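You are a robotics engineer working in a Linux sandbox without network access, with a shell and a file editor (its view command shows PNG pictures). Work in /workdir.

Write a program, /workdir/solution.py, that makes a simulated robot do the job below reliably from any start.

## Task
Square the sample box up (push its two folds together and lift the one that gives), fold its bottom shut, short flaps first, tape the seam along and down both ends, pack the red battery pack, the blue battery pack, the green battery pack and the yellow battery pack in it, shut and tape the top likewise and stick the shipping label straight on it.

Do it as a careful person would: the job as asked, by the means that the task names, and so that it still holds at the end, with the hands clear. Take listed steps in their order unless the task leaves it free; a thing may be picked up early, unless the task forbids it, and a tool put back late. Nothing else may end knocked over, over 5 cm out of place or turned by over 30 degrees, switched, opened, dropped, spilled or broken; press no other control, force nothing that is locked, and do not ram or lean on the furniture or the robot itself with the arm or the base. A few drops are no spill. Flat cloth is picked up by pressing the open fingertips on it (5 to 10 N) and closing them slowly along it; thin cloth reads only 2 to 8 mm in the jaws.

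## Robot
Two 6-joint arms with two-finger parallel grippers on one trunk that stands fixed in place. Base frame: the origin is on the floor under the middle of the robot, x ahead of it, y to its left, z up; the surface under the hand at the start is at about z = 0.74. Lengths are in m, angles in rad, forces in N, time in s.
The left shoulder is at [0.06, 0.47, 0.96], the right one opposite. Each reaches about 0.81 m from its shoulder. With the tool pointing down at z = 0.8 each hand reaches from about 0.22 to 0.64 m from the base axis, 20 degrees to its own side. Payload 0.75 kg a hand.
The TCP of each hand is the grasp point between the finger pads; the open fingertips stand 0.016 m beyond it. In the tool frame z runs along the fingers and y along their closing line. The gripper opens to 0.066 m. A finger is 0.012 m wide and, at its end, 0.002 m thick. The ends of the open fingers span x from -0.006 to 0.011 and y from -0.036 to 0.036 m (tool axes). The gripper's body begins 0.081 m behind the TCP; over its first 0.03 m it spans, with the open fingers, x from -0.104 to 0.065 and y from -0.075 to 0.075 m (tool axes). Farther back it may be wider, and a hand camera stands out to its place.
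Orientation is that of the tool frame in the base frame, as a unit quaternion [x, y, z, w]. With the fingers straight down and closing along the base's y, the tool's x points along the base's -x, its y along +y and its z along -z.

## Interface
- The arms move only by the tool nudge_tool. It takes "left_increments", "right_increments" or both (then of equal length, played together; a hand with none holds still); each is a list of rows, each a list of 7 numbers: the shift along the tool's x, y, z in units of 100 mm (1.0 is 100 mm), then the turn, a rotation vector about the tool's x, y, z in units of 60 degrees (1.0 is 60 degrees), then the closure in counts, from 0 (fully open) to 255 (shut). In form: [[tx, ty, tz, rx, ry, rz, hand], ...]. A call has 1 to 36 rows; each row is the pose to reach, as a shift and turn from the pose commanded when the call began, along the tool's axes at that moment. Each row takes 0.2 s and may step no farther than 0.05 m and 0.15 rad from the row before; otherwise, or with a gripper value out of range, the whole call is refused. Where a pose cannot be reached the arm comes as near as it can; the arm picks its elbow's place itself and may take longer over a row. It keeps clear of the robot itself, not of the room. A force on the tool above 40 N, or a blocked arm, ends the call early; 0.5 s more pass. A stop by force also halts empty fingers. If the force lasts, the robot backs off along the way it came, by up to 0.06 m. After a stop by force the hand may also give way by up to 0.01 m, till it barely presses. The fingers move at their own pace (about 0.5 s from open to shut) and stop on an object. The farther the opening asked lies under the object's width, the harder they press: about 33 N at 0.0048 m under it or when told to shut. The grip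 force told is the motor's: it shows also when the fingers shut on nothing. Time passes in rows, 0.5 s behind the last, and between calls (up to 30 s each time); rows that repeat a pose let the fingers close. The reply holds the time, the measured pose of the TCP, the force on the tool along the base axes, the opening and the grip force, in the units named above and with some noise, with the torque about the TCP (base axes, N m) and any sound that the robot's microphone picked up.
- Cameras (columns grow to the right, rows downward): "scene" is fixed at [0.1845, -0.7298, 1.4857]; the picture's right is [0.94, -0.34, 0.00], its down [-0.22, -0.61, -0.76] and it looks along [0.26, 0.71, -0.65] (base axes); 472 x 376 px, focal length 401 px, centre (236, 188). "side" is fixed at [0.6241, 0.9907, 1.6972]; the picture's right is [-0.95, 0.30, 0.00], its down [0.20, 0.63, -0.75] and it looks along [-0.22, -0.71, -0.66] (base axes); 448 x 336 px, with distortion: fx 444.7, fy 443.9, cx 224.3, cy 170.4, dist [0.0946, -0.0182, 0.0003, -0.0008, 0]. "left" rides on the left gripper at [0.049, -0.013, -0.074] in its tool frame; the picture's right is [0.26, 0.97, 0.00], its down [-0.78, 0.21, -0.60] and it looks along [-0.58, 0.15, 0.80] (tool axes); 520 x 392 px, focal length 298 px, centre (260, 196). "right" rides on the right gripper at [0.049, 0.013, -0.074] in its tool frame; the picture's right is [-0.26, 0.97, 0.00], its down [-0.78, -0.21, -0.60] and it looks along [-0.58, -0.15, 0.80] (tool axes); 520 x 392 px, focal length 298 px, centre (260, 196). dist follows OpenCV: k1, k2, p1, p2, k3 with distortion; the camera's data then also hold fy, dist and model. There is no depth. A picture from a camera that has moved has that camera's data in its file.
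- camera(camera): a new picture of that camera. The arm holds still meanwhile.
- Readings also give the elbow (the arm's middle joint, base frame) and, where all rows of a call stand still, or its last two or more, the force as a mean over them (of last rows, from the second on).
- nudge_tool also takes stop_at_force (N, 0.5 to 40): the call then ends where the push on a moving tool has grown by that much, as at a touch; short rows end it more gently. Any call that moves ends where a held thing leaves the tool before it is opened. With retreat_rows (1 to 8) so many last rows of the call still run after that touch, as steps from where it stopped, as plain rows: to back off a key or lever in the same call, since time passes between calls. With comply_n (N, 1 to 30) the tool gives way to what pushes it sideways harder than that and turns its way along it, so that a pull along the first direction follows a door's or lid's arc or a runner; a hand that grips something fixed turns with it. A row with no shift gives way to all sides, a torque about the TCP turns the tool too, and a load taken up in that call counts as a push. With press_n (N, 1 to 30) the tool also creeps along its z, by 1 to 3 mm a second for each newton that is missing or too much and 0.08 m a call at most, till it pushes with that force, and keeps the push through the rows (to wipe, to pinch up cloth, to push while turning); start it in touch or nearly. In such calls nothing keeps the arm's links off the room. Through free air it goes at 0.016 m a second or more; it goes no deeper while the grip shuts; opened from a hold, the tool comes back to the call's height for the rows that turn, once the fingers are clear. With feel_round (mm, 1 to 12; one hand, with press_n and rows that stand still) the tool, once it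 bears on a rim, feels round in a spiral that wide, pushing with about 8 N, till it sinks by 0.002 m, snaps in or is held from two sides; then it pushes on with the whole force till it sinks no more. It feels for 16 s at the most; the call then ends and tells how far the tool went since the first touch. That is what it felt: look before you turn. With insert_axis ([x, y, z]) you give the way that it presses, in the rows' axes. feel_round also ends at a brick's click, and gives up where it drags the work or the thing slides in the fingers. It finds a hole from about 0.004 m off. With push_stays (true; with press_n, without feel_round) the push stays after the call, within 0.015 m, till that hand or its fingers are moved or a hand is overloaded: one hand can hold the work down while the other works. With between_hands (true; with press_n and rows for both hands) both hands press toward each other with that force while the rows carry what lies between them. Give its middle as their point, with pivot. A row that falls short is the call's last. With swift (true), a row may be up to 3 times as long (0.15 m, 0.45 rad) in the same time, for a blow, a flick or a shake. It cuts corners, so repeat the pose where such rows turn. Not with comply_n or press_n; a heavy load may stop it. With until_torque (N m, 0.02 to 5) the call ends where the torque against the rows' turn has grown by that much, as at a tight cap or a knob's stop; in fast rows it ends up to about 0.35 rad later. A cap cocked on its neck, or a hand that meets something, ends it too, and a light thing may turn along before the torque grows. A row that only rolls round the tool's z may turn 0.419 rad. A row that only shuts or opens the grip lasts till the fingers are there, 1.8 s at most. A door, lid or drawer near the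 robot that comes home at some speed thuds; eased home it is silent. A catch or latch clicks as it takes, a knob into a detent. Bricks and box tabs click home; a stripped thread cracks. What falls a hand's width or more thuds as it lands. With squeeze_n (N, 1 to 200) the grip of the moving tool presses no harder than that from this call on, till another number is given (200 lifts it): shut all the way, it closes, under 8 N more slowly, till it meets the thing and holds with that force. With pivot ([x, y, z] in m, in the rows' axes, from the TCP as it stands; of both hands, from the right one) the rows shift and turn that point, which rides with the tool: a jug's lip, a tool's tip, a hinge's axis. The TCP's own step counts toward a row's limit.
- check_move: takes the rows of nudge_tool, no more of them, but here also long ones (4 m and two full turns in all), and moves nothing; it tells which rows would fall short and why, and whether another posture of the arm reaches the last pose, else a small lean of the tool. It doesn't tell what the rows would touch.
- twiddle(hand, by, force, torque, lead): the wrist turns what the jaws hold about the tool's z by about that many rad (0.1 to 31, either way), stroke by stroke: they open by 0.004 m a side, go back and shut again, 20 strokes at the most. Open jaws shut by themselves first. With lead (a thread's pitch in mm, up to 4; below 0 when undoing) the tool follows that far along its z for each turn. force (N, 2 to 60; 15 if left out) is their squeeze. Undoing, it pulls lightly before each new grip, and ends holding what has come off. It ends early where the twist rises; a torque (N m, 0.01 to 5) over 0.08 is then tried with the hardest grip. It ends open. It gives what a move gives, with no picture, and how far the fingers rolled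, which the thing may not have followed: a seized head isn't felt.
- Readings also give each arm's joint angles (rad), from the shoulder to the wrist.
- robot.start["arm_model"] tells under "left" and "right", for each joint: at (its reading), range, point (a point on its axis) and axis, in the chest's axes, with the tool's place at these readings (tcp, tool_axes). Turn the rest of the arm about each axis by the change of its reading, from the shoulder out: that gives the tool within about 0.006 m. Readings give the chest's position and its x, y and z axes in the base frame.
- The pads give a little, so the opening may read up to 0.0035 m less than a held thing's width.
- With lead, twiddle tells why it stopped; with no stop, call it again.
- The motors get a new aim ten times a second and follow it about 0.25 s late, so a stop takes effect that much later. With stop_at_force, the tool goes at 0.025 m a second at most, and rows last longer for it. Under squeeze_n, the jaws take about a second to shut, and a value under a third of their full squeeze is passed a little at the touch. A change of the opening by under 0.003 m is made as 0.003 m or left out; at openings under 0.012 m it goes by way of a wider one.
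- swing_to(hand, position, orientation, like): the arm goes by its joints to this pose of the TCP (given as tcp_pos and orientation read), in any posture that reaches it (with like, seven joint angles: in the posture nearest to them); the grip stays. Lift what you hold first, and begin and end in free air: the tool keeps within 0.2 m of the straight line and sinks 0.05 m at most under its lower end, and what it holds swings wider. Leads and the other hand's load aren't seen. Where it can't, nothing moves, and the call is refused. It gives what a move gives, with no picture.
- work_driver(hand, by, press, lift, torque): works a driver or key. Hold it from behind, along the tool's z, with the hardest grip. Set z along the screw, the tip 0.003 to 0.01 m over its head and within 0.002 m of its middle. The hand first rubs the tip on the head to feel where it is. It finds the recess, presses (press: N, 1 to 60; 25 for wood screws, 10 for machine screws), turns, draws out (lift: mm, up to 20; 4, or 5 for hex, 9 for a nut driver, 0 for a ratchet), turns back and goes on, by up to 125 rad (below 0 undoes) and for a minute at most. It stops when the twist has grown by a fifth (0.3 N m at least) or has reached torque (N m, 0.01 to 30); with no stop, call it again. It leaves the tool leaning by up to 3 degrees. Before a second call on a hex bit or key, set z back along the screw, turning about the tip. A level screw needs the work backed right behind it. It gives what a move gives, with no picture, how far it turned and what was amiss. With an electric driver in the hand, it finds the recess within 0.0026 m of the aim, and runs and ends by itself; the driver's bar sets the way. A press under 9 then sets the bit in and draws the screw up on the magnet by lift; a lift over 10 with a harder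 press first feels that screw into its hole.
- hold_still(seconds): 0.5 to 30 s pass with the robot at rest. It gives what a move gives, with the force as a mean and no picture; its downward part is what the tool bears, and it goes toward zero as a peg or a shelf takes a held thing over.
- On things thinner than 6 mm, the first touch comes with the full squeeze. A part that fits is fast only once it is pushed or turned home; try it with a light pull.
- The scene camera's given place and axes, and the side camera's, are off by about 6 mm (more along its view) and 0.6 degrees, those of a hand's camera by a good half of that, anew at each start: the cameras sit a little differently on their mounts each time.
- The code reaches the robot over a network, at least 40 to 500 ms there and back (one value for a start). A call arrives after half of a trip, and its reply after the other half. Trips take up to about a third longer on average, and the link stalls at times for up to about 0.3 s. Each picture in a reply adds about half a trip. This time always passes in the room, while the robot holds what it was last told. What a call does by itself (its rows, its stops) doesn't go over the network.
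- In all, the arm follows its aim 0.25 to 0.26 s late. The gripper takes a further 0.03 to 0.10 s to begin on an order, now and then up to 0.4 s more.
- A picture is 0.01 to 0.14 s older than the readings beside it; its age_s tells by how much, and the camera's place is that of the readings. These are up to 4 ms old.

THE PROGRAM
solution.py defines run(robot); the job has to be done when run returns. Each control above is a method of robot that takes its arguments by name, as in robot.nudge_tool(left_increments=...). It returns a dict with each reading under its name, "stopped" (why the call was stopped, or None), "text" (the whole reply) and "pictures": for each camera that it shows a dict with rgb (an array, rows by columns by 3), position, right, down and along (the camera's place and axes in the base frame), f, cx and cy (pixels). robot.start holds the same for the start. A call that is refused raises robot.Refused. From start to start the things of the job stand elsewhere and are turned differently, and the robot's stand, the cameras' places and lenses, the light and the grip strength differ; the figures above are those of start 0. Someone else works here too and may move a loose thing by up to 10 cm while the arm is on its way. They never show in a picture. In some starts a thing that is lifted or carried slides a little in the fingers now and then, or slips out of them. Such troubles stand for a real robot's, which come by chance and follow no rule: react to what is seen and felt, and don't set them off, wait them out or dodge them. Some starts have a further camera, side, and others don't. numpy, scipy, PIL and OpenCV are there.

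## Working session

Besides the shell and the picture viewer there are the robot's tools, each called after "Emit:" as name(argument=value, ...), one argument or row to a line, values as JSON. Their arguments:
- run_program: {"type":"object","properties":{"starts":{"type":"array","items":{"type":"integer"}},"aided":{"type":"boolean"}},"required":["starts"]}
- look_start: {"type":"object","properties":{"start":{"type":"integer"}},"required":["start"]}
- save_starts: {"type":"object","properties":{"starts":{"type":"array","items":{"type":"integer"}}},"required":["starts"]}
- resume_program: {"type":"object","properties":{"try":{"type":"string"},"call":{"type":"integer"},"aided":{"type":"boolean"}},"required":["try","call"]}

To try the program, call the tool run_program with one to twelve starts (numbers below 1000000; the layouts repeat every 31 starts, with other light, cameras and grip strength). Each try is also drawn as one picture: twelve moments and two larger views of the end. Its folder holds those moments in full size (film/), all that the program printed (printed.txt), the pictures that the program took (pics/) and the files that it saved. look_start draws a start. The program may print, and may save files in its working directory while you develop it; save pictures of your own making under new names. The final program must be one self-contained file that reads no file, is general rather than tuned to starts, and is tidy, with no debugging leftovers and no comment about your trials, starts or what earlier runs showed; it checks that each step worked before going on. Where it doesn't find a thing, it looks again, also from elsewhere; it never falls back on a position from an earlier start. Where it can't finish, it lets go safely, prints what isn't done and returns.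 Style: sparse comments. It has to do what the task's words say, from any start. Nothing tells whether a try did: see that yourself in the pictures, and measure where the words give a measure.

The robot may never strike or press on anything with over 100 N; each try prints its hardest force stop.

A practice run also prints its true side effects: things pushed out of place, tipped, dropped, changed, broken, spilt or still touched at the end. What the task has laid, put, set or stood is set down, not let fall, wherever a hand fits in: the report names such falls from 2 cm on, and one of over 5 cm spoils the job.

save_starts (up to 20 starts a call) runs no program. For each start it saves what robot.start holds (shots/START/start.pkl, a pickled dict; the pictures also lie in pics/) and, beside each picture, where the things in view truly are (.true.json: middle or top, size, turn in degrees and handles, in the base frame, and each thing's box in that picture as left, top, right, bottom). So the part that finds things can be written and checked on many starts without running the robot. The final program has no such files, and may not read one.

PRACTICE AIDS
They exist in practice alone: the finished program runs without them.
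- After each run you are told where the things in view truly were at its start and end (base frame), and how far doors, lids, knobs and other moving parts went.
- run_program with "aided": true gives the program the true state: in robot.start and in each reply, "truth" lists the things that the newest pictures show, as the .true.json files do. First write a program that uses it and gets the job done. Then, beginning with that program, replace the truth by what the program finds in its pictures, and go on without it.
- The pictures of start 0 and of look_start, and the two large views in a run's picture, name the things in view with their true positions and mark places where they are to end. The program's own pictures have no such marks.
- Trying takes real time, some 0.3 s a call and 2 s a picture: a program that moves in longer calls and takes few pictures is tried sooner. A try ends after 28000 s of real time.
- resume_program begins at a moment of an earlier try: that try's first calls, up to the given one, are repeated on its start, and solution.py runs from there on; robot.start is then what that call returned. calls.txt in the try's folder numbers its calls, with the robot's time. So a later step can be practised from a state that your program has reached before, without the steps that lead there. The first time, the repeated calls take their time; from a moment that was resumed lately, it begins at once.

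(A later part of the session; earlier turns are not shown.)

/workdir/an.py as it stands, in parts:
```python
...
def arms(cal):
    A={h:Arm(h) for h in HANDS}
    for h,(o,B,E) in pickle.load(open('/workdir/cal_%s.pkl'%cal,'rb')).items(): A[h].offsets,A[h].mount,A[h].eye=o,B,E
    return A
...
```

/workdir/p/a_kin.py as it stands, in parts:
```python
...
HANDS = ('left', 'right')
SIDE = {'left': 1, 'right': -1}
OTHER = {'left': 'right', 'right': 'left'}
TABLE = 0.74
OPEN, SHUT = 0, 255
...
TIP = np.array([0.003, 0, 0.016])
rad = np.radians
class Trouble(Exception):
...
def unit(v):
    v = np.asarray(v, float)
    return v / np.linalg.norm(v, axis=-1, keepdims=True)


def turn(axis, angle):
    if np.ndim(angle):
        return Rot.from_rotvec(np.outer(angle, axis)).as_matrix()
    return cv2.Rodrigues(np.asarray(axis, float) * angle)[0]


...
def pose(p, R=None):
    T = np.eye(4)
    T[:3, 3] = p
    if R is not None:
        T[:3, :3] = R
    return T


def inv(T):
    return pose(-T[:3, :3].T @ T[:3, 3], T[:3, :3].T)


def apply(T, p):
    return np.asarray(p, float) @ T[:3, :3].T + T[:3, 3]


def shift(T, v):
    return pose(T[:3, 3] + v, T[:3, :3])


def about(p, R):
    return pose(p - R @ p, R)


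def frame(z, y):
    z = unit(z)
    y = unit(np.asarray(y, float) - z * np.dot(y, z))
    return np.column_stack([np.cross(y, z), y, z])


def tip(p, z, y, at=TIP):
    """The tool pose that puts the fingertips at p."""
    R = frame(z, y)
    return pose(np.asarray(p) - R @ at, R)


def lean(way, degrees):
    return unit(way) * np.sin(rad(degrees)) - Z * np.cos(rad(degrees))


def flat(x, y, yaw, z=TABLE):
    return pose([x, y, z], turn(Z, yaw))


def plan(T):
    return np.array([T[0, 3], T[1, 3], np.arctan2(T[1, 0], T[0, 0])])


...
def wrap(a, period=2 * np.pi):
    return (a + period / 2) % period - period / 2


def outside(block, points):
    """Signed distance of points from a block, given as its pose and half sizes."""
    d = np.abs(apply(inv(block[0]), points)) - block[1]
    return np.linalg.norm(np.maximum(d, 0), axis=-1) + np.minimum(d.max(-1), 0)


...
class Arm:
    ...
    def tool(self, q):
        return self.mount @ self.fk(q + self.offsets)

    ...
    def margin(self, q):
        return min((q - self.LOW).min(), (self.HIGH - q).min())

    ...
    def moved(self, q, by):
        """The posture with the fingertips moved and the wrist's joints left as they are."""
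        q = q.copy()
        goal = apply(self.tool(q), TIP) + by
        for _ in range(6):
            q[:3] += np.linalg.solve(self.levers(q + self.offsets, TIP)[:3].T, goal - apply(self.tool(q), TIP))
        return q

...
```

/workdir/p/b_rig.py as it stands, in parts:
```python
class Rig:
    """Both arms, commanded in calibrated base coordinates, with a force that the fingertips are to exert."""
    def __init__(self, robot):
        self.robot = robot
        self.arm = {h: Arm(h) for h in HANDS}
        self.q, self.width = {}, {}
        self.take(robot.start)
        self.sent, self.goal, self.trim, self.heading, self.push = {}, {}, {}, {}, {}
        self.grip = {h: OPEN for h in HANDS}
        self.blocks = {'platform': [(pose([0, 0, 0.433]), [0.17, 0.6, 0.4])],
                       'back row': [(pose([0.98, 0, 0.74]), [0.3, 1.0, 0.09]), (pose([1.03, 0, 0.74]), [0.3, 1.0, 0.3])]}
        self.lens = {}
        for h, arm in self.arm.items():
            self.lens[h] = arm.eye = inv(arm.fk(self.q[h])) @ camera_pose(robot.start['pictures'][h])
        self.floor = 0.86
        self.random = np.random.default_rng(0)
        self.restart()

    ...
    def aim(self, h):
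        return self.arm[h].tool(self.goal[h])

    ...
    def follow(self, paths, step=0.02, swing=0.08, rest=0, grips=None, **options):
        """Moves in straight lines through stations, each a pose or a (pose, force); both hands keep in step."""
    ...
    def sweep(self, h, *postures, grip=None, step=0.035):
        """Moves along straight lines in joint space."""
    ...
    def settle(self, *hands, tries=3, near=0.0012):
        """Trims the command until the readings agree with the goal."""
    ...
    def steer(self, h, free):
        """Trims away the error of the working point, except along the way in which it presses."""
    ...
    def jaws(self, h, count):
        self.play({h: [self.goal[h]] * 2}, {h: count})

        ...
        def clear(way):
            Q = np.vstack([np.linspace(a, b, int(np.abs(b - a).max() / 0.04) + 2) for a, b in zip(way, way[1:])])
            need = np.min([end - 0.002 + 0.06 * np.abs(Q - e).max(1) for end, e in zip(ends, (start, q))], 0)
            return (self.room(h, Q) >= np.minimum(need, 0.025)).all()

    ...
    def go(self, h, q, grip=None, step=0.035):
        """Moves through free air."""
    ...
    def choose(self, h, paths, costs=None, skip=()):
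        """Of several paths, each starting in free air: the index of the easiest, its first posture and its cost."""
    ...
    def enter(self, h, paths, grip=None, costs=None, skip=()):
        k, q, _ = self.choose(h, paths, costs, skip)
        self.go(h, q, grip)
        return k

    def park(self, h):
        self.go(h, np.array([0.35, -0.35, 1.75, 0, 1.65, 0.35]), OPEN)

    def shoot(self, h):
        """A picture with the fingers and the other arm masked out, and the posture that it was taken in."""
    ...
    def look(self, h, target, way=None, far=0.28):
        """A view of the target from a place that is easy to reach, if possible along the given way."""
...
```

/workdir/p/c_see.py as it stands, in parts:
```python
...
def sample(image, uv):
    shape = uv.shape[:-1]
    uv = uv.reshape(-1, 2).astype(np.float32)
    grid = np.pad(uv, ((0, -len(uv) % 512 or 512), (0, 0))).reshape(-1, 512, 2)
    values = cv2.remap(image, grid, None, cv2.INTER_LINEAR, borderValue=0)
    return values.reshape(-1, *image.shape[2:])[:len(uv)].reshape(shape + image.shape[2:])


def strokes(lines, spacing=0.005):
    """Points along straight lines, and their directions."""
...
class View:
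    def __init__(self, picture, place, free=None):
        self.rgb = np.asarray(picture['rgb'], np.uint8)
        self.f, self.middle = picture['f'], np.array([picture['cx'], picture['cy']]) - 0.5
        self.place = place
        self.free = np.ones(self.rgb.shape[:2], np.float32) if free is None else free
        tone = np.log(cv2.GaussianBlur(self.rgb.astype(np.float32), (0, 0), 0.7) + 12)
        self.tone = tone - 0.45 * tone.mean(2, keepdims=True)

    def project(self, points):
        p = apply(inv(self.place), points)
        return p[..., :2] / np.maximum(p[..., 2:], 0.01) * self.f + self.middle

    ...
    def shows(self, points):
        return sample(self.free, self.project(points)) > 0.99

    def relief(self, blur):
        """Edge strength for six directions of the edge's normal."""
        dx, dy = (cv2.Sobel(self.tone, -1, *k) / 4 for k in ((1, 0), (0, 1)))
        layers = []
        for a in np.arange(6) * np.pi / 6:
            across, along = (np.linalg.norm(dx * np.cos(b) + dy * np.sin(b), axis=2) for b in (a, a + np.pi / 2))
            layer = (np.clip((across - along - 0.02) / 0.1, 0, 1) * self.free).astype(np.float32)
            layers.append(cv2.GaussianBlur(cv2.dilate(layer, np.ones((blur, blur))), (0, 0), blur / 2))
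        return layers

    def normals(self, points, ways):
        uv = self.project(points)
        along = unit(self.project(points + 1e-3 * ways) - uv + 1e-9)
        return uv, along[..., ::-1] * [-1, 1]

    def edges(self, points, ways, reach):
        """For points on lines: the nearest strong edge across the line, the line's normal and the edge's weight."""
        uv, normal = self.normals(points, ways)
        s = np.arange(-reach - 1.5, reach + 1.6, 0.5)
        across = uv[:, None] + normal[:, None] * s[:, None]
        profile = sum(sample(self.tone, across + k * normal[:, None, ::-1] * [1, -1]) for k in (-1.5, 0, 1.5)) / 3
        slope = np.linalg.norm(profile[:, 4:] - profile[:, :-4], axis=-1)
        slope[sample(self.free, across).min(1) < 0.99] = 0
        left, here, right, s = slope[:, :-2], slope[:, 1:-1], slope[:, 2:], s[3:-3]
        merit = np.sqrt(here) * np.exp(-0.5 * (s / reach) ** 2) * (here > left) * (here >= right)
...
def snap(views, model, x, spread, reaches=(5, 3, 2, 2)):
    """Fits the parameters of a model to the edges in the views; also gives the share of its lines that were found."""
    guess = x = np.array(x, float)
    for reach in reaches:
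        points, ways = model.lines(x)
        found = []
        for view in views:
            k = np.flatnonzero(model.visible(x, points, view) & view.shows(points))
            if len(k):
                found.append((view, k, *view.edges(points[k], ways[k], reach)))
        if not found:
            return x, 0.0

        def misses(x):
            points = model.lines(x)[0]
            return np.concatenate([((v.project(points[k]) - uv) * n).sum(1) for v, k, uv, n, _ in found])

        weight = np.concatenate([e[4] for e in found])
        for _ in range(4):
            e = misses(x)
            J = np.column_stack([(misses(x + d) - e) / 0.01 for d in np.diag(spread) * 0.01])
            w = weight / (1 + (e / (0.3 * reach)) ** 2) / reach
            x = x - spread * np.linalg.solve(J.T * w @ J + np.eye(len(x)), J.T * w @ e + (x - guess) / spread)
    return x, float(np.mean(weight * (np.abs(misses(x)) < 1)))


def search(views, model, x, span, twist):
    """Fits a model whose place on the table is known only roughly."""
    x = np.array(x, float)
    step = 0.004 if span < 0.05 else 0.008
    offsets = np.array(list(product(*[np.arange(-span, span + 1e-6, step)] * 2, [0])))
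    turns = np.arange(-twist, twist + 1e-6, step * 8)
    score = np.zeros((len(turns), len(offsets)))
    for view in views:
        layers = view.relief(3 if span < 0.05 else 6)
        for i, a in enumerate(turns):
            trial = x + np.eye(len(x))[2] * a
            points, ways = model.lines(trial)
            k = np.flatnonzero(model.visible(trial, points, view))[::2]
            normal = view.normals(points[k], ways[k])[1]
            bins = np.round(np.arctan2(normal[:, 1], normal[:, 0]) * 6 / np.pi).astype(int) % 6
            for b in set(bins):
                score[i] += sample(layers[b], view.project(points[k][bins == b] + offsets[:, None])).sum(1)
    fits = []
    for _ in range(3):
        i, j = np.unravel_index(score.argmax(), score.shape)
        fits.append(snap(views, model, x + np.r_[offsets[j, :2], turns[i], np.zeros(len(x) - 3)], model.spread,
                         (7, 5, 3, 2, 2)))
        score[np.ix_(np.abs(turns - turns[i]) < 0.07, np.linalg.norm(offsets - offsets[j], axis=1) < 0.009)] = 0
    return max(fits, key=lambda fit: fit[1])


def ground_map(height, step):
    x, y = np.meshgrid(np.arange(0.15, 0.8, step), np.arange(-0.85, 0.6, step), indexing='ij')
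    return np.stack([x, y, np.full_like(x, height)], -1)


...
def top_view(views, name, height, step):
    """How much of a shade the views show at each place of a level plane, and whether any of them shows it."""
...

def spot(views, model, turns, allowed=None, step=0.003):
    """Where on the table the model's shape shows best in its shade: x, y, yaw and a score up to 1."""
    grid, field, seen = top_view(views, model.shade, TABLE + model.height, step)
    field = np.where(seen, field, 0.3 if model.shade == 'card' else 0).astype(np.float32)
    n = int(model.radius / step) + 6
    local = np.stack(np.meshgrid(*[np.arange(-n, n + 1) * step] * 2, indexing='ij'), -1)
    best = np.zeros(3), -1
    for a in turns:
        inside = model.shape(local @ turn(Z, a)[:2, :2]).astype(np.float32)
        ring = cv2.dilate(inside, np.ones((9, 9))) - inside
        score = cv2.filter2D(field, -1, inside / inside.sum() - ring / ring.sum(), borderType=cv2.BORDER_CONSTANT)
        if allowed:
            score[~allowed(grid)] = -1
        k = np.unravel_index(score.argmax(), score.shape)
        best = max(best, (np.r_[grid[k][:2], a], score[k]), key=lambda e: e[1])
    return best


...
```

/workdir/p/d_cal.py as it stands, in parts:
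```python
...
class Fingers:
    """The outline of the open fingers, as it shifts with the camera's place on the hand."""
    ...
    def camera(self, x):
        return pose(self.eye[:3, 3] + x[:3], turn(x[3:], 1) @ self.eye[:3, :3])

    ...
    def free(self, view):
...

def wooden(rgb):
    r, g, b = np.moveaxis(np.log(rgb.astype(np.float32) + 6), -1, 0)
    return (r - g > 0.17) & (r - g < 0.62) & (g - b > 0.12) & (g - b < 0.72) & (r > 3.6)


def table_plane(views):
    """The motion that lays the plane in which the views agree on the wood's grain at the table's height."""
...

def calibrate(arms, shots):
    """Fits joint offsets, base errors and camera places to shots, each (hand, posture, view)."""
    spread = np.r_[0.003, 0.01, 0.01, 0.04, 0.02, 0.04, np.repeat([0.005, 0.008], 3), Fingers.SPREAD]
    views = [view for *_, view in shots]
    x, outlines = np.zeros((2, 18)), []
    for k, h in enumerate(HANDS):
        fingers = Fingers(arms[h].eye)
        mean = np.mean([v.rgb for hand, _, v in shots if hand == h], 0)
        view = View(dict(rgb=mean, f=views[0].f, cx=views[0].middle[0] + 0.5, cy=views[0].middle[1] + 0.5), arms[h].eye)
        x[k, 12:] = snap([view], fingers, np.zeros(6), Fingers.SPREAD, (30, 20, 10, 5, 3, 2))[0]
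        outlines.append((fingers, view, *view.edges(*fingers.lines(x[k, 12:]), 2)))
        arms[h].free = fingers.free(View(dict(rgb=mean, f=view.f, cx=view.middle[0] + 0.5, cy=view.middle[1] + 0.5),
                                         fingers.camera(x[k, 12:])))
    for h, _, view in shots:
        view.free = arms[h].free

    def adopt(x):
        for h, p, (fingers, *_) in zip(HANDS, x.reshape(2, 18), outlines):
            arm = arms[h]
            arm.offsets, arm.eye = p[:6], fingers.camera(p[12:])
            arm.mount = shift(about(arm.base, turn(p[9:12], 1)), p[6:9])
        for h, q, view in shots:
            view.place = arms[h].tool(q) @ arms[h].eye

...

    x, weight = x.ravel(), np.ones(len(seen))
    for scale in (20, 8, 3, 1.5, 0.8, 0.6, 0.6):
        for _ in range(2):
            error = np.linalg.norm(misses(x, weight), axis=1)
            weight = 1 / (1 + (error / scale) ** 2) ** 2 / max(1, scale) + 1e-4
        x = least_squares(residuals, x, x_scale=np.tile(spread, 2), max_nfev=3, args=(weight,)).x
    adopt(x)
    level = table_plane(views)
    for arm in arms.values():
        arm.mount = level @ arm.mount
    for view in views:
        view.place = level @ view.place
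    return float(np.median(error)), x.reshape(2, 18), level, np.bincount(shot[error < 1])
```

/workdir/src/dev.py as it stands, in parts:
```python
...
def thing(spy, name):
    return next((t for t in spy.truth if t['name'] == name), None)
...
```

```bash
cd /workdir; python3 - <<'E'
s=open('p/c_see.py').read()
def sub(a,b):
    global s
    assert a in s,a; s=s.replace(a,b,1)
sub("def __init__(self, picture, place, free=None):","def __init__(self, picture, place):")
sub("self.free = np.ones(self.rgb.shape[:2], np.float32) if free is None else free","self.free = np.ones(self.rgb.shape[:2], np.float32)\n        self.free[[0, -1]] = self.free[:, [0, -1]] = 0\n        self.reliefs = {}")
a=s.index("    def relief(self, blur):"); b=s.index("    def normals(")
s=s[:a]+'''    def relief(self, blur):
        """Edge strength for six directions of the edge's normal."""
        if blur not in self.reliefs:
            dx, dy = (cv2.Sobel(self.tone, -1, *k) / 4 for k in ((1, 0), (0, 1)))
            self.reliefs[blur] = []
            for a in np.arange(6) * np.pi / 6:
                across, along = (np.linalg.norm(dx * np.cos(b) + dy * np.sin(b), axis=2) for b in (a, a + np.pi / 2))
                layer = (np.clip((across - along - 0.02) / 0.1, 0, 1) * self.free).astype(np.float32)
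                self.reliefs[blur].append(cv2.GaussianBlur(cv2.dilate(layer, np.ones((blur, blur))), (0, 0), blur / 2))
        return self.reliefs[blur]

    def support(self, model, x, offsets, blur):
        """How well the edges in the picture bear the model out, for each of several shifts."""
        points, ways = model.lines(x)
        k = np.flatnonzero(model.visible(x, points, self))
        normal = self.normals(points[k], ways[k])[1]
        bins = np.round(np.arctan2(normal[:, 1], normal[:, 0]) * 6 / np.pi).astype(int) % 6
        score = np.zeros(len(offsets))
        for b in set(bins):
            uv = self.project(points[k][bins == b] + offsets[:, None])
            score += (sample(self.relief(blur)[b], uv) - 0.25 * sample(self.free, uv)).sum(1)
        return score

'''+s[b:]
sub("""        if not found:
            return x, 0.0
""","""        if sum(len(e[1]) for e in found) < 12:
            return x, 0.0
""")
a=s.index("    score = np.zeros((len(turns), len(offsets)))"); b=s.index("    fits = []")
s=s[:a]+'''    score = np.array([sum(v.support(model, x + np.eye(len(x))[2] * a, offsets, 3 if span < 0.05 else 6) for v in views)
                      for a in turns])
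'''+s[b:]
sub("< 0.009)] = 0","< 0.009)] = -1e9")
a=s.index("def spot(")
s=s[:a]+'''def spots(views, model, x, span, step=0.003):
    """The two places near x where the model's shape shows best in its shade."""
    grid, field, seen = top_view(views, model.shade, TABLE + model.height, step)
    field = np.where(seen, field, 0.3 if model.shade == 'card' else 0).astype(np.float32)
    n = int(model.radius / step) + 6
    local = np.stack(np.meshgrid(*[np.arange(-n, n + 1) * step] * 2, indexing='ij'), -1)
    turns, scores, found = x[2] + np.arange(-model.twist, model.twist, 0.07), [], []
    for a in turns:
        inside = model.shape(local @ turn(Z, a)[:2, :2]).astype(np.float32)
        ring = cv2.dilate(inside, np.ones((9, 9))) - inside
        scores.append(cv2.filter2D(field, -1, inside / inside.sum() - ring / ring.sum(), borderType=cv2.BORDER_CONSTANT))
    score = np.where(np.linalg.norm(grid[..., :2] - x[:2], axis=-1) < span, np.max(scores, 0), -1)
    for _ in range(2):
        k = np.unravel_index(score.argmax(), score.shape)
        found.append(np.r_[grid[k][:2], turns[np.argmax([layer[k] for layer in scores])], x[3:]])
        score[np.linalg.norm(grid - grid[k], axis=-1) < 0.04] = -1
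    return found


# ---------------------------------------------------------------- things

def hidden(points, eye, blocks):
    behind = np.zeros(len(points), bool)
    for T, half in blocks:
        p = apply(inv(T), points)
        d = apply(inv(T), eye) - p + 1e-9
        t = (np.multiply.outer([[-1], [1]], np.maximum(np.asarray(half) - 2e-4, 0)) - p) / d
        behind |= t.min(0).max(1).clip(1e-4) < t.max(0).min(1).clip(None, 1)
    return behind


class Solid:
    """A thing made of blocks, outlined by their silhouettes. Parameters: x, y, yaw and an error of height."""
    spread = np.array([0.01, 0.01, 0.1, 0.001])
    shade, enough, rims = None, 0.5, {}

    @classmethod
    def rim(cls, half):
        key = tuple(half)
        if key not in cls.rims:
            rows = []
            for k, s, t in product(range(3), (1, -1), (1, -1)):
                way, a, b = np.roll(np.eye(3), -k, 0) * [[1], [s], [t]]
                if half[k] > 0.004:
                    points, ways = strokes([[(a + b - way) * half, (a + b + way) * half]], 0.007)
                    rows.append(np.stack([points, ways, ways * 0 + a, ways * 0 + b]))
            cls.rims[key] = np.concatenate(rows, 1)
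        return cls.rims[key]

    def outline(self, x):
        parts = [self.rim(half) @ T[:3, :3].T + np.outer([1, 0, 0, 0], T[:3, 3])[:, None] for T, half in self.blocks(x)]
        return np.concatenate(parts, 1)

    def lines(self, x):
        return self.outline(x)[:2]

    def visible(self, x, points, view):
        eye = view.place[:3, 3]
        facing = (self.outline(x)[2:] * (eye - points)).sum(-1) > 0
        return (facing[0] != facing[1]) & ~hidden(points, eye, self.blocks(x))

    def bulk(self, x):
        return self.blocks(x)

    def refine(self, views, x):
        return search(views, self, x, 0.012, 0.065)

    def fit(self, views, x, span):
        """The parameters, and a score up to 1."""
        if span < 0.02:
            return self.refine(views, x)
        guesses = spots(views, self, x, span) if self.shade else [search(views, self, x, min(span, 0.12), 0.4)[0]]
        return max((self.refine(views, guess) for guess in guesses), key=lambda fit: fit[1])


class Slab(Solid):
    """A level block of one shade whose top is at the given height."""
    twist = np.pi / 2

    def __init__(self, shade, size, height):
        self.shade, self.half, self.height = shade, np.array(size) / 2, height
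        self.radius = np.linalg.norm(self.half)

    def shape(self, p):
        return (np.abs(p) < self.half[:2]).all(-1)

    def place(self, x):
        return flat(*x[:3], TABLE + self.height - self.half[2] + x[3])

    def blocks(self, x):
        return [(self.place(x), self.half)]

    def cover(self, views, x):
        """The share of the top that shows the shade."""
        points = apply(self.place(x), np.array(list(product(*[np.linspace(-0.9, 0.9, 9)] * 2, [1]))) * self.half)
        shown = np.concatenate([sample(shade(v.rgb, self.shade).astype(np.float32), v.project(points))[v.shows(points)]
                                for v in views])
        return shown.sum() / max(len(shown), 20)

    def refine(self, views, x):
        x, share = super().refine(views, x)
        return x, share * min(1, self.cover(views, x) / 0.45)


class Pack(Slab):
    THICK = 0.02

    def __init__(self, colour, height=THICK):
        super().__init__(colour, (0.108, 0.051, self.THICK), height)


class Label(Slab):
    """The label on its feeder, with its near end overhanging."""
    twist = rad(50)

    def __init__(self, height=0.075):
        super().__init__('white', (0.114, 0.076, 0.0005), height)

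    def bulk(self, x):
        return self.blocks(x) + [(flat(*x[:3]) @ pose([0.026, 0, 0.0375]), (0.059, 0.06, 0.0375))]


class Carton(Solid):
    """The box on its side, on its end or upright. Further parameters: the skew, and the angles of the flaps at one
    end, inward from straight: the long ones at +y and -y, the short ones at +x and -x."""
    LONG, WIDE, BOARD, FLAP = 0.11, 0.075, 0.0036, 0.075
    RIM, LOW_RIM = 0.0455, 0.0418
    spread = np.array([0.01, 0.01, 0.1, 0.001, 0.03, 0.1, 0.1, 0.1, 0.1])
    enough = 0.4

    def __init__(self, stance, other_end=0):
        self.stance, self.other_end = stance, rad(other_end)

    def place(self, x):
        height, R = {'side': (self.BOARD + self.WIDE * np.cos(x[4]), turn(X, np.pi / 2)),
                     'end': (self.BOARD + self.LONG, turn(Y, -np.pi / 2)),
                     'upright': (self.RIM + (self.BOARD / 2 if self.other_end else self.FLAP), None)}[self.stance]
        return flat(*x[:3], TABLE + x[3] + height) @ pose([0, 0, 0], R)

    def blocks(self, x):
        B, out, t = self.place(x), [], self.BOARD / 2
        side = np.array([np.sin(x[4]), np.cos(x[4]), 0])
        across = np.cross(side, Z)
        walls = [(k * side * self.WIDE, k * Y, self.LONG, self.RIM) for k in (1, -1)]
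        walls += [(k * X * self.LONG, k * across, self.WIDE, self.LOW_RIM) for k in (1, -1)]
        for (middle, normal, half, rim), angle in zip(walls, x[5:]):
            W = B @ pose(middle + normal * t, frame(Z, normal))
            out.append((W, (half, t, rim)))
            for end, a in ((1, angle), (-1, self.other_end)):
                hinge = W @ pose(end * rim * Z, turn(X, end * a))
                out.append((hinge @ pose(end * Z * self.FLAP / 2), (half - 0.002, t, self.FLAP / 2)))
        return out

    def bulk(self, x):
        return self.blocks(x) + [(self.place(x), (self.LONG, self.WIDE * np.cos(x[4]), self.RIM))]

    def refine(self, views, x):
        x = super().refine(views, x)[0]
        for k in range(4, 9):
            trials = x + np.outer(np.arange(-12, 13) * (0.025 if k == 4 else 0.07), np.eye(9)[k])
            x = max(trials, key=lambda t: sum(v.support(self, t, np.zeros((1, 3)), 3)[0] for v in views)
                    - 5 * abs(t[k] - x[k]))
        return snap(views, self, x, self.spread)


class FlatCarton(Carton):
    spread = np.r_[Solid.spread, [0.002] * 5]
    shade, height, radius, twist = 'card', 0.011, 0.23, rad(60)
    REST = 0, rad(88), 0, 0, 0, 0

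    def __init__(self):
        super().__init__('side')

    def shape(self, p):
        return (np.abs(p) < [0.185, 0.12]).all(-1)

    def bulk(self, x):
        return [(flat(*x[:3], TABLE + 0.006), (0.187, 0.121, 0.006))]

    def refine(self, views, x):
        return Solid.refine(self, views, x)


class Gun(Solid):
    """The tape gun on its side: the head at +x, the roll on top."""
    ROLL, ROLLER = np.array([0.037, 0.0095, 0.029]), np.array([0.1425, -0.0505, 0.029])
    HANDLE = pose([-0.0893, -0.017, 0.029]), (0.0642, 0.0095, 0.0175)
    CIRCLES = (0.054, 0.053), (0.054, 0.005), (0.037, 0.055)
    BALLS = np.array([[*ROLL, 0.058], [0.12, -0.03, 0.029, 0.04], [-0.09, -0.017, 0.029, 0.022],
                      [-0.135, -0.017, 0.029, 0.022]])
    shade, height, radius, twist = 'red', 0.05, 0.17, np.pi

    def shape(self, p):
        handle = (np.abs(p - self.HANDLE[0][:2, 3]) < self.HANDLE[1][:2]).all(-1)
        return handle | (np.linalg.norm(p - self.ROLL[:2], axis=-1) < 0.037)

    def place(self, x):
        return flat(*x[:3], TABLE + x[3])

    def blocks(self, x):
        return [(self.place(x) @ self.HANDLE[0], self.HANDLE[1])]

    def bulk(self, x):
        return self.blocks(x) + [(self.place(x) @ pose([0.07, 0, 0.029]), (0.09, 0.066, 0.029))]

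    def outline(self, x):
        a = np.arange(60) * np.pi / 30
        out = np.c_[np.cos(a), np.sin(a), 0 * a]
        rings = [np.stack([np.r_[self.ROLL[:2], z] + r * out, np.cross(Z, out), out * (r > 0.05) - Z * (r < 0.05),
                           0 * out + Z * np.sign(z - 0.029)]) for r, z in self.CIRCLES]
        T = self.place(x)
        rings = np.concatenate(rings, 1) @ T[:3, :3].T + np.outer([1, 0, 0, 0], T[:3, 3])[:, None]
        return np.concatenate([super().outline(x), rings], 1)

    def visible(self, x, points, view):
        core = [(self.place(x) @ pose(self.ROLL, turn(Z, a)), (0.0375, 0.0375, 0.024)) for a in (0, 0.52, 1.05)]
        return super().visible(x, points, view) & ~hidden(points, view.place[:3, 3], core)


class HeldGun(Gun):
    """The gun as it may have shifted and turned in the fingers."""
    PINCH = np.array([-0.03, -0.017, 0.0065])
    spread = np.array([0.004, 0.0005, 0.003, 0.01, 0.06, 0.01])

    def __init__(self, expected):
        self.expected = expected

    def place(self, x):
        return self.expected @ shift(about(self.PINCH + [-0.007, 0, 0.015], turn(x[3:], 1)), x[:3])
'''
open('p/c_see.py','w').write(s)

s=open('p/d_cal.py').read()
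a=s.index("def wooden("); b=s.index("def calibrate(")
open('p/dense.py','w').write("\n\n"+s[a:b]); s=s[:a]+s[b:]
a=s.index("    level = table_plane(views)")
s=s[:a].rstrip()+"\n"
sub("""        fingers = Fingers(arms[h].eye)
        mean = np.mean([v.rgb for hand, _, v in shots if hand == h], 0)
        view = View(dict(rgb=mean, f=views[0].f, cx=views[0].middle[0] + 0.5, cy=views[0].middle[1] + 0.5), arms[h].eye)
""","""        fingers, own = Fingers(arms[h].eye), [v for hand, _, v in shots if hand == h]
        view = View(dict(own[0].picture, rgb=np.mean([v.rgb for v in own], 0)), fingers.eye)
""")
sub("""        arms[h].free = fingers.free(View(dict(rgb=mean, f=view.f, cx=view.middle[0] + 0.5, cy=view.middle[1] + 0.5),
                                         fingers.camera(x[k, 12:])))
    for h, _, view in shots:
        view.free = arms[h].free
""","""        arms[h].free = fingers.free(View(view.picture, fingers.camera(x[k, 12:])))
        for v in own:
            v.free *= arms[h].free
""")
open('p/d_cal.py','w').write(s)
s=open('p/c_see.py').read()
sub("        self.rgb = np.asarray(picture['rgb'], np.uint8)\n","        self.picture, self.rgb = picture, np.asarray(picture['rgb'], np.uint8)\n")
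open('p/c_see.py','w').write(s)
E
cat > p/e_job.py <<'E'


# ---------------------------------------------------------------- the job

PACKS = 'red', 'blue', 'green', 'yellow'
FLAT_STATION = np.array([0.375, -0.125, rad(-90)])
FOLD_STATION = np.array([0.37, -0.05, rad(90)])
TAPE_STATION = np.array([0.37, -0.07, rad(8)])
PACK_STATION = np.array([0.365, -0.015, rad(3)])
WORK_AREA = flat(0.36, -0.12, 0), (0.15, 0.215, 1)
HALF_LENGTH, HALF_WIDTH = Carton.LONG + Carton.BOARD, Carton.WIDE + Carton.BOARD
SURVEY = {'left': [[-0.43, 0.46, 1.76, 1.05, 1.83, 0.33], [0.18, -0.12, 2.21, 1.17, 0.63, 0.8],
                   [-0.18, 0.9, 0.92, 1.21, 1.79, 1.51], [0.31, 0.81, 0.83, 1.1, 1.19, 1.62],
                   [1.19, 0.75, 0.73, -0.37, 1.66, 2.35], [1.32, 0.36, 1.27, -0.22, 1.68, 1.35],
                   [0.98, -0.1, 2.42, -1.92, 0.52, -0.39], [1.35, -0.42, 2.39, -1.03, 0.76, -1.27],
                   [1.3, 0.96, 0.66, -1.1, 1.85, -1.86], [0.21, 0.39, 1.34, 0.43, 1.64, -1.08],
                   [0.82, 0.19, 1.59, -0.26, 1.78, -0.61]],
          'right': [[0.54, -0.13, 2.4, 1.71, 0.45, -0.16], [0.04, 0.83, 0.81, 1.1, 1.87, 0.85],
                    [0.13, -0.11, 2.15, 0.74, 0.37, 2.58], [1.29, 0.08, 2.03, -0.75, 0.35, 2.57],
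                    [0.34, 0.98, 0.52, 0.77, 1.58, 2.57], [1.33, 0.7, 0.57, -0.18, 1.93, 1.05],
                    [1.07, -0.03, 2.41, -1.97, 0.47, -0.27], [1.17, 0.98, 0.53, -0.93, 1.8, -1.09],
                    [0.99, 0.46, 1.28, -0.41, 1.92, -1.16], [0.27, 0.87, 0.76, 0.77, 1.8, -0.22],
                    [-0.09, 0.01, 1.77, 0.11, 1.45, 0.69]]}


def up(T, height):
    return shift(T, Z * height)


def dots(half, spacing=0.02):
    """Points spread over a level rectangle."""
    return np.array(list(product(*[np.linspace(-w, w, int(2 * w / spacing) + 2) for w in half[:2]], [0])))


class Bench:
    """Where the things on the table are, as last seen."""

    def __init__(self, rig):
        self.rig, self.model, self.at = rig, {}, {}

    def note(self, name, model, x):
        self.model[name], self.at[name] = model, np.array(x, float)
        self.rig.blocks[name] = model.bulk(self.at[name])

    def place(self, name):
        return self.model[name].place(self.at[name])

    def scan(self):
        rig, shots = self.rig, []
        for h in HANDS:
            rig.park(h)
        for h in HANDS:
            for q in np.array(SURVEY[h]):
                if rig.room(h, q)[0] > 0:
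                    rig.go(h, q)
                    view, q = rig.shoot(h)
                    shots.append((h, q, view))
            rig.park(h)
        return shots

    def survey(self):
        rig, shots = self.rig, self.scan()
        calibrate(rig.arm, shots)
        views = [view for *_, view in shots]
        things = {'box': (FlatCarton(), np.r_[FLAT_STATION, FlatCarton.REST]), 'gun': (Gun(), [0.45, -0.55, 0, 0]),
                  'label': (Label(), [0.6, 0.1, 0, 0]), **{name: (Pack(name), [0.45, 0.1, 0, 0]) for name in PACKS}}
        fits = {name: model.fit(views, np.array(x, float), 0.45) for name, (model, x) in things.items()}
        heights = [snap(views, things[name][0], x, np.r_[0.01, 0.01, 0.1, 0.02, [0.002] * (len(x) - 4)],
                        (10, 7, 5, 3, 2, 2))[0][[0, 1, 3]] for name, (x, _) in fits.items()]
        self.level(np.array(heights), views)
        for name, (x, _) in fits.items():
            self.note(name, things[name][0], things[name][0].refine(views, x * (np.arange(len(x)) != 3))[0])
        grid, wood, seen = top_view(views, 'brown', TABLE, 0.005)
        bare = (wood > 0.6) & seen
        for name in ('box',) + PACKS:
            bare |= outside(rig.blocks[name][0], grid) < 0.012
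        self.bare = cv2.distanceTransform(cv2.morphologyEx(bare.astype(np.uint8), cv2.MORPH_CLOSE, np.ones((3, 3))),
                                          cv2.DIST_L2, 5) * 0.005
        rig.floor = 0.79

    def level(self, heights, views):
        """Corrects the calibration so that the things lie on a level table at its height."""
        A = np.c_[np.ones(len(heights)), heights[:, 0] - 0.45, heights[:, 1]]
        z, sx, sy = least_squares(lambda p: np.r_[(A @ p - heights[:, 2]) / 0.001, p / [0.02, 0.015, 0.015]],
                                  np.zeros(3), loss='soft_l1').x
        M = inv(up(about(np.array([0.45, 0, TABLE]), turn([sy, -sx, 0], 1)), z))
        for arm in self.rig.arm.values():
            arm.mount = M @ arm.mount
        for view in views:
            view.place = M @ view.place

    def find(self, name, *guesses, hands=HANDS):
        """Looks at a thing, from new places if need be; guesses are (model, parameters). Tells which one holds."""
        guesses = [(model, np.array(x, float)) for model, x in guesses or [(self.model[name], self.at[name])]]
        self.rig.blocks[name] = [block for model, x in guesses for block in model.bulk(x)]
        for attempt in range(3):
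            views = self.watch(*guesses[0], hands, attempt) if attempt < 2 else [view for *_, view in self.scan()]
            for span in (0.01, 0.14 if attempt < 2 else 0.6):
                fits = [model.fit(views, x, span) for model, x in guesses]
                k = int(np.argmax([score for _, score in fits]))
                if fits[k][1] > guesses[k][0].enough:
                    self.note(name, guesses[k][0], fits[k][0])
                    self.views = views
                    return k
        raise Trouble('the %s is not to be seen' % name)

    def watch(self, model, x, hands, attempt):
        target, large = model.place(x)[:3, 3], not isinstance(model, Slab)
        views = []
        for h in hands:
            way = lean([1 - 1.3 * attempt, -SIDE[h] * 1.2, 0], 35) if len(hands) > 1 or attempt else None
            views.append(self.rig.look(h, target, way, (0.33 if large else 0.24) + 0.04 * attempt))
        return views

    def unmoved(self, name, h):
        """A last look from just over the thing."""
        view = self.rig.shoot(h)[0]
        model, before = self.model[name], self.at[name]
        x, share = snap([view], model, before, model.spread * 0.3, (12, 8, 5, 3, 3))
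        return share > 0.3 and np.linalg.norm(x[:2] - before[:2]) < 0.005

    def room(self, points, skip=(), blocks=()):
        """How far points on the table are from the things."""
        blocks = list(blocks) + [block for name in self.model if name not in skip for block in self.rig.blocks[name]]
        return np.min([np.min([outside(block, points + Z * z) for z in (0.01, 0.075)], 0) for block in blocks], 0)

    def bareness(self, points):
        """How far points on the table are from its edges and from the things that are no part of the job."""
        return sample(self.bare, ((points - ground_map(TABLE, 0.005)[0, 0]) / 0.005)[..., 1::-1])


class Job:
    def __init__(self, robot):
        self.rig = Rig(robot)
        self.bench = Bench(self.rig)
        self.holding, self.packed = {}, []

    def attempt(self, action, *args):
        for last in (False, False, True):
            try:
                return action(*args)
            except Trouble as trouble:
                print('trouble:', trouble)
                self.recover()
                if last:
                    raise

    def recover(self):
        """Sets down what is held and lifts the hands clear."""
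        rig = self.rig
        for h in HANDS:
            rig.arm[h].point = TIP
            try:
                if h in self.holding:
                    self.holding.pop(h)()
                q = rig.goal[h]
                for rise in (0.12, 0.06, 0.02):
                    lifted = rig.arm[h].moved(q, rise * unit(Z - 0.5 * rig.aim(h)[:3, 2] * [1, 1, 0]))
                    if rig.arm[h].margin(lifted) > 0:
                        rig.sweep(h, lifted, step=0.015)
                        break
            except Trouble as trouble:
                print('trouble:', trouble)
        for h in HANDS:
            rig.park(h)

    # ------------------------------------------------------------ packs

    def nearer(self, point):
        return min(HANDS, key=lambda h: np.linalg.norm(point - self.rig.arm[h].base))

    def find_pack(self, name):
        self.bench.find(name, hands=[self.nearer(self.bench.place(name)[:3, 3])])

    def grips(self, name, pitches):
        """Tool poses relative to the pack, and their costs."""
        P = self.bench.place(name)
        for pitch, k, along in product(pitches, (1, -1), (0, -0.015, 0.015)):
            tips = apply(P, [[along + x, y, -0.01] for x in (-0.008, 0.008) for y in (-0.038, 0.038)])
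            crowding = max(0, 0.006 - self.bench.room(tips, [name]).min())
            yield tip([along, 0, -0.005], lean(X, pitch), k * Y), abs(pitch) / 40 + 25 * abs(along) + 150 * crowding

    def upright_reach(self, points, h):
        return np.linalg.norm((points - self.rig.arm[h].base)[..., :2], axis=-1) < 0.57

    def free_spots(self, name, h):
        """Poses for a pack out of the way of the work and in easy reach, the best first."""
        bench, here = self.bench, self.at(name)
        spots = np.array(list(product(np.arange(0.23, 0.62, 0.01), np.arange(-0.4, 0.45, 0.01), np.arange(6) * np.pi / 6)))
        spots = spots[self.upright_reach(spots * [1, 1, 0], h)]
        outline = np.vstack([dots(bench.model[name].half), [[0, -0.04, 0], [0, 0.04, 0]]])
        points = outline @ turn(Z, spots[:, 2]).transpose(0, 2, 1) + (spots * [1, 1, 0] + Z * TABLE)[:, None]
        room = np.minimum(bench.room(points, [name], [WORK_AREA]), bench.bareness(points) - 0.005).min(1)
        cost = np.linalg.norm(spots[:, :2] - here[:2], axis=1) + 0.01 * np.abs(wrap(spots[:, 2] - here[2], np.pi))
        cost += 8 * np.maximum(0, 0.018 - room)
        found = [(cost[k], spots[k], Pack.THICK) for k in np.argsort(cost) if room[k] > 0.003][:30:6]
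        for base in PACKS[PACKS.index(name) + 1:]:
            x = self.at(base)
            others = [self.at(other)[:2] for other in PACKS if other not in (name, base, *self.packed)]
            if not self.in_the_way(base) and self.upright_reach(x * [1, 1, 0], h) and bench.model[base].height < 0.03 \
                    and all(np.linalg.norm(x[:2] - other) > 0.03 for other in others):
                found.append((0.5 + 3 * max(0, 0.2 - x[1]), x, 2 * Pack.THICK))
        return found

    def at(self, name):
        return self.bench.at[name][:3]

    def in_the_way(self, name):
        return outside(WORK_AREA, apply(self.bench.place(name), dots(self.bench.model[name].half))).min() < 0

    def easiest(self, options, skip=()):
        """Of options (hand, path, cost, ...): the one that is easiest to do, and its first posture."""
        found = []
        for h in HANDS:
            own = [option for option in options if option[0] == h]
            try:
                k, q, cost = self.rig.choose(h, [option[1] for option in own], [option[2] for option in own],
                                             (*skip, OTHER[h]))
                found.append((cost, own[k], q))
            except Trouble:
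                pass
        return min(found, key=lambda e: e[0])[1:] if found else (None, None)

    def approach(self, name, option, q):
        """Brings the hand to the second pose of its path and checks that the thing is still there."""
        rig, (h, path, *_) = self.rig, option
        rig.park(OTHER[h])
        rig.go(h, q, OPEN)
        rig.follow({h: path[1]})
        rig.settle(h)
        if self.bench.unmoved(name, h):
            return True
        rig.follow({h: path[0]})
        return False

    def carry(self, name, option, q):
        """Takes a pack along a path: over, near, grip, ..., near, down. Tells whether it was there to be taken."""
        rig, (h, path, _, model, x) = self.rig, option
        if not self.approach(name, option, q):
            return False
        rig.follow({h: path[2]}, step=0.01)
        rig.settle(h, tries=1, near=0.002)
        rig.jaws(h, SHUT)
        try:
            if not 0.044 < rig.width[h] < 0.056:
                raise Trouble('the %s pack is not in the fingers' % name)
            rig.arm[h].carry([[k * 0.035, 0, 0.01, 0.032] for k in (-1, 0, 1)], 1.8)
            for T in path[3:-1]:
                rig.follow({h: T})
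                if rig.width[h] < 0.04:
                    raise Trouble('the %s pack slipped out' % name)
            rig.settle(h)
            rig.follow({h: up(path[-1], -0.002)}, step=0.004, rest=1)
            self.bench.note(name, model, np.r_[x, 0])
        finally:
            rig.arm[h].carry()
            rig.jaws(h, OPEN)
        rig.follow({h: path[-2:-4:-1]})
        return True

    def set_aside(self, name):
        P, options = self.bench.place(name), []
        grips = list(self.grips(name, (0, -12, 12, -25, 25, -40, 40)))
        for h in HANDS:
            for cost, x, height in self.free_spots(name, h):
                x = np.r_[x[:2], self.at(name)[2] + wrap(x[2] - self.at(name)[2], np.pi)]
                D = flat(*x, TABLE + height - Pack.THICK / 2)
                if self.bench.room(np.linspace(P[:3, 3], D[:3, 3], 9) * [1, 1, 0] + Z * TABLE, ('box', 'gun') + PACKS).min() < 0.04:
                    cost += 1
                for L, more in grips:
                    A, E = P @ L, D @ L
                    high = [up(T, 0.815 - S[2, 3]) for T, S in ((A, P), (E, D))]
                    options.append((h, [up(A, 0.08), up(A, 0.035), A, *high, up(E, 0.008), E], 4 * cost + more,
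                                    Pack(name, height), x))
        option, q = self.easiest(options, [name])
        if option:
            return self.carry(name, option, q)
        goals = sorted((spot for h in HANDS for spot in self.free_spots(name, h) if spot[2] < 0.03), key=lambda e: e[0])
        if not goals:
            raise Trouble('there is no room for the %s pack' % name)
        return self.drag(name, [goals[0][1]], np.pi)

    def tidy(self, name, needed):
        for _ in range(5):
            if not needed(name):
                return
            self.find_pack(name)
            if needed(name) and self.set_aside(name):
                self.find_pack(name)
        raise Trouble('the %s pack cannot be set aside' % name)

    def far_off(self, name):
        x = self.at(name) * [1, 1, 0]
        return min(np.linalg.norm((x - arm.base)[:2]) for arm in self.rig.arm.values()) > 0.585

    def clear_station(self):
        for name in PACKS[::-1]:
            self.tidy(name, self.in_the_way)

    def fetch_far_packs(self):
        for name in PACKS[::-1]:
            self.tidy(name, self.far_off)

    def pack(self, name):
        """The packs go crosswise in one stack, between the short flaps."""
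        bench = self.bench
        self.find_box()
        top, a, b = self.rim()
        model = Pack(name, Carton.BOARD + Pack.THICK * (len(self.packed) + 1))
        x = np.r_[top[:2], np.arctan2(b[1], b[0])]
        for _ in range(4):
            self.find_pack(name)
            options = []
            for h, (L, cost) in product(HANDS, self.grips(name, [0])):
                A = bench.place(name) @ L
                D = tip(np.r_[top[:2], TABLE + model.height - 0.015], -Z, SIDE[h] * a)
                over = [up(shift(D, b * SIDE[h] * y), z - D[2, 3]) for y, z in ((0.07, 0.935), (0, 0.875))]
                out = up(shift(A, (self.rig.arm[h].base - A[:3, 3]) * [0.08, 0.08, 0]), 0.925 - A[2, 3])
                options.append((h, [up(A, 0.08), up(A, 0.035), A, up(A, 0.05), out, *over, up(D, 0.008), D], cost, model, x))
            option, q = self.easiest(options, [name, 'box', 'back row'])
            if not option:
                self.set_aside(name)
            elif self.carry(name, option, q):
                self.rig.follow({option[0]: option[1][5]})
                bench.find(name, hands=[option[0]])
                if np.linalg.norm(self.at(name)[:2] - top[:2]) > 0.05:
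                    bench.note(name, Pack(name), bench.at[name])
                    raise Trouble('the %s pack is not in the box' % name)
                self.packed.append(name)
                self.rig.blocks[name] = []
                return
        raise Trouble('the %s pack cannot be packed' % name)

    def drag(self, name, stations, period=2 * np.pi):
        """Slides a flat thing by pressing the open fingertips on it."""
        rig, here = self.rig, self.at(name)
        height = TABLE + self.bench.model[name].height
        stations = [here] + [np.r_[x[:2], here[2] + wrap(x[2] - here[2], period)] for x in stations]
        options = []
        for h, tilt, k in product(HANDS, (0, -18, 18, -35, 35), (1, -1)):
            way = [flat(*x, height) @ tip([0, 0, 0], lean(Y, tilt), k * X) for x in stations]
            options.append((h, [up(way[0], 0.08), up(way[0], 0.035), *way, up(way[-1], 0.07)], abs(tilt) / 25))
        option, q = self.easiest(options, [name])
        if not option:
            raise Trouble('the %s is out of reach' % name)
        if not self.approach(name, option, q):
            return False
        h, path, _ = option
        rig.follow({h: [path[2], (path[2], -7 * Z)]}, step=0.006)
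        for A, B in zip(path[2:], path[3:-1]):
            force = 3 * unit(B[:3, 3] - A[:3, 3] + 1e-9) - 7 * Z
            rig.follow({h: [(A, force), (B, force)]}, step=0.01, swing=0.05)
        rig.follow({h: path[-2:]}, step=0.012)
        self.bench.note(name, self.bench.model[name], np.r_[stations[-1], self.bench.at[name][3:]])
        return True

    # ------------------------------------------------------------ the box

    def find_box(self, *guesses):
        return self.bench.find('box', *guesses)

    def flaps(self):
        return np.degrees(self.bench.at['box'][5:])

    def expect(self, long=None, short=None):
        x = self.bench.at['box'].copy()
        for k, angle in ((5, long), (7, short)):
            if angle is not None:
                x[k:k + 2] = rad(angle)
        return self.bench.model['box'], x

    def rim(self):
        """The middle of the upright box at the height of the long flaps' hinges, its length and its width axis."""
        B = self.bench.place('box')
        return B[:3, 3] + Z * Carton.RIM, B[:3, 0], B[:3, 1]

    def bring_box(self):
        for _ in range(6):
            self.find_box()
            here = self.at('box')
            if (np.abs(here - FLAT_STATION) < [0.012, 0.015, 0.06]).all():
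                return
            ways = [[here + (FLAT_STATION - here) * share, FLAT_STATION]
                    for share in ([0.5, 0.5, 0.5], [0.9, 0.1, 0.9], [0.1, 0.9, 0.1], [0.9, 0.1, 0.1], [0.3, 0.3, 0.9])]

            def room(way):
                poses = [flat(*x) for a, b in zip([here] + way, way) for x in np.linspace(a, b, 7)[1:]]
                points = np.vstack([apply(T, dots((0.187, 0.121), 0.03)) for T in poses])
                return min(0.02, self.bench.room(points, ['box']).min())

            self.drag('box', max(ways, key=room))
        raise Trouble('the flat box does not come to its place')

    def both(self, paths, grip, skip=('box',)):
        """Brings both hands to the starts of their paths, each given as a list of choices; tells which were taken."""
        rig, taken = self.rig, {}
        for h in HANDS:
            taken[h], q, _ = rig.choose(h, paths[h], None, (*skip, OTHER[h]))
            if rig.room(h, q)[0] < rig.room(h, q, skip=[OTHER[h]])[0] < 0.03 or h == HANDS[0] and rig.room(h, q)[0] < 0.03:
                rig.park(OTHER[h])
            rig.go(h, q, grip[h] if isinstance(grip, dict) else grip)
        return taken

    def square(self):
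        """The left hand stops one fold; the right pushes the other up, then bends the box past square."""
        rig, bench = self.rig, self.bench
        if bench.at['box'][4] > rad(45):
            self.bring_box()
        x = bench.at['box']
        s = turn(Z, x[2]) @ X
        c = np.r_[x[:2], TABLE] - s * Carton.WIDE * np.sin(x[4])

        def stop(d, z):
            return tip(c + s * (d - Carton.LONG) + Z * z, lean(s, 35), -s, TIP - 0.001 * Y)

        def fold(angle):
            return c + s * (Carton.LONG + 0.15 * np.cos(rad(angle))) + Z * (Carton.BOARD + 0.15 * np.sin(rad(angle)))

        def prod(p):
            return tip(p, lean(-s, 20), -s, TIP - 0.033 * Y)

        def pushed(angle, force):
            return prod(fold(angle)), force * unit(c - Carton.LONG * s + Z * Carton.BOARD - fold(angle))

        def roof(angle, lift=0.0):
            return tip(fold(angle) - s * 0.063 + Z * (Carton.BOARD + lift), lean(-s, 7), -s, TIP + 0.033 * Y)

        if x[4] > rad(45):
            edge = fold(2) - Z * 0.0005
            self.both({'left': [[stop(-0.005, 0.08), stop(0, 0)]],
                       'right': [[prod(edge + s * 0.01 + Z * 0.07), prod(edge), roof(90), roof(140)]]},
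                      {'left': SHUT, 'right': OPEN})
            rig.follow({'left': stop(-0.005, 0.008), 'right': prod(edge + s * 0.01 + Z * 0.004)}, step=0.01)
            rig.settle(*HANDS)
            rig.follow({'left': [stop(-0.005, 0), (stop(-0.005, 0), -4 * Z)], 'right': [prod(edge + s * 0.006)] * 2}, step=0.004)
            rig.settle('right')
            c, edge = c - s * 0.004, edge - s * 0.004
            S = stop(-0.001, 0)
            rig.follow({'left': [(S, -4 * Z), (S, 12 * s - 4 * Z)], 'right': [prod(edge), (prod(edge), -15 * s)]}, step=0.004)
            for angle, force in ((6, 15), (12, 14), (25, 8)):
                rig.follow({'left': (S, (force - 3) * s - 4 * Z), 'right': pushed(angle, force)}, step=0.004)
            rig.follow({'left': [(S, -4 * Z)] * 4, 'right': [pushed(angle, 4) for angle in (40, 55, 70, 80)]}, step=0.01)
            rig.follow({'right': [(roof(82), -2 * s), (roof(82), -s - 5 * Z)]}, step=0.005)
            rig.follow({'left': [stop(-0.002, 0.002), stop(-0.05, 0.05), stop(-0.13, 0.2)]})
        else:
            rig.park('left')
            angle = 90 - np.degrees(x[4])
            rig.enter('right', [[roof(angle, 0.06), roof(140)]], OPEN, skip=['box'])
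            rig.follow({'right': [roof(angle), (roof(angle), -5 * Z)]}, step=0.008)
        for angle, force in ((95, 5), (110, 3), (125, 1), (140, 0)):
            rig.follow({'right': [(roof(angle - 7), -force * Z - s), (roof(angle), -force * Z)]}, step=0.01)
        rig.follow({'right': [roof(125, 0.002), roof(110, 0.005), roof(100, 0.015), roof(100, 0.08)]}, step=0.008)
        guesses = [(Carton('side'), np.r_[c[:2], x[2], np.zeros(6)]),
                   (FlatCarton(), np.r_[(c + s * Carton.WIDE)[:2], x[2], FlatCarton.REST])]
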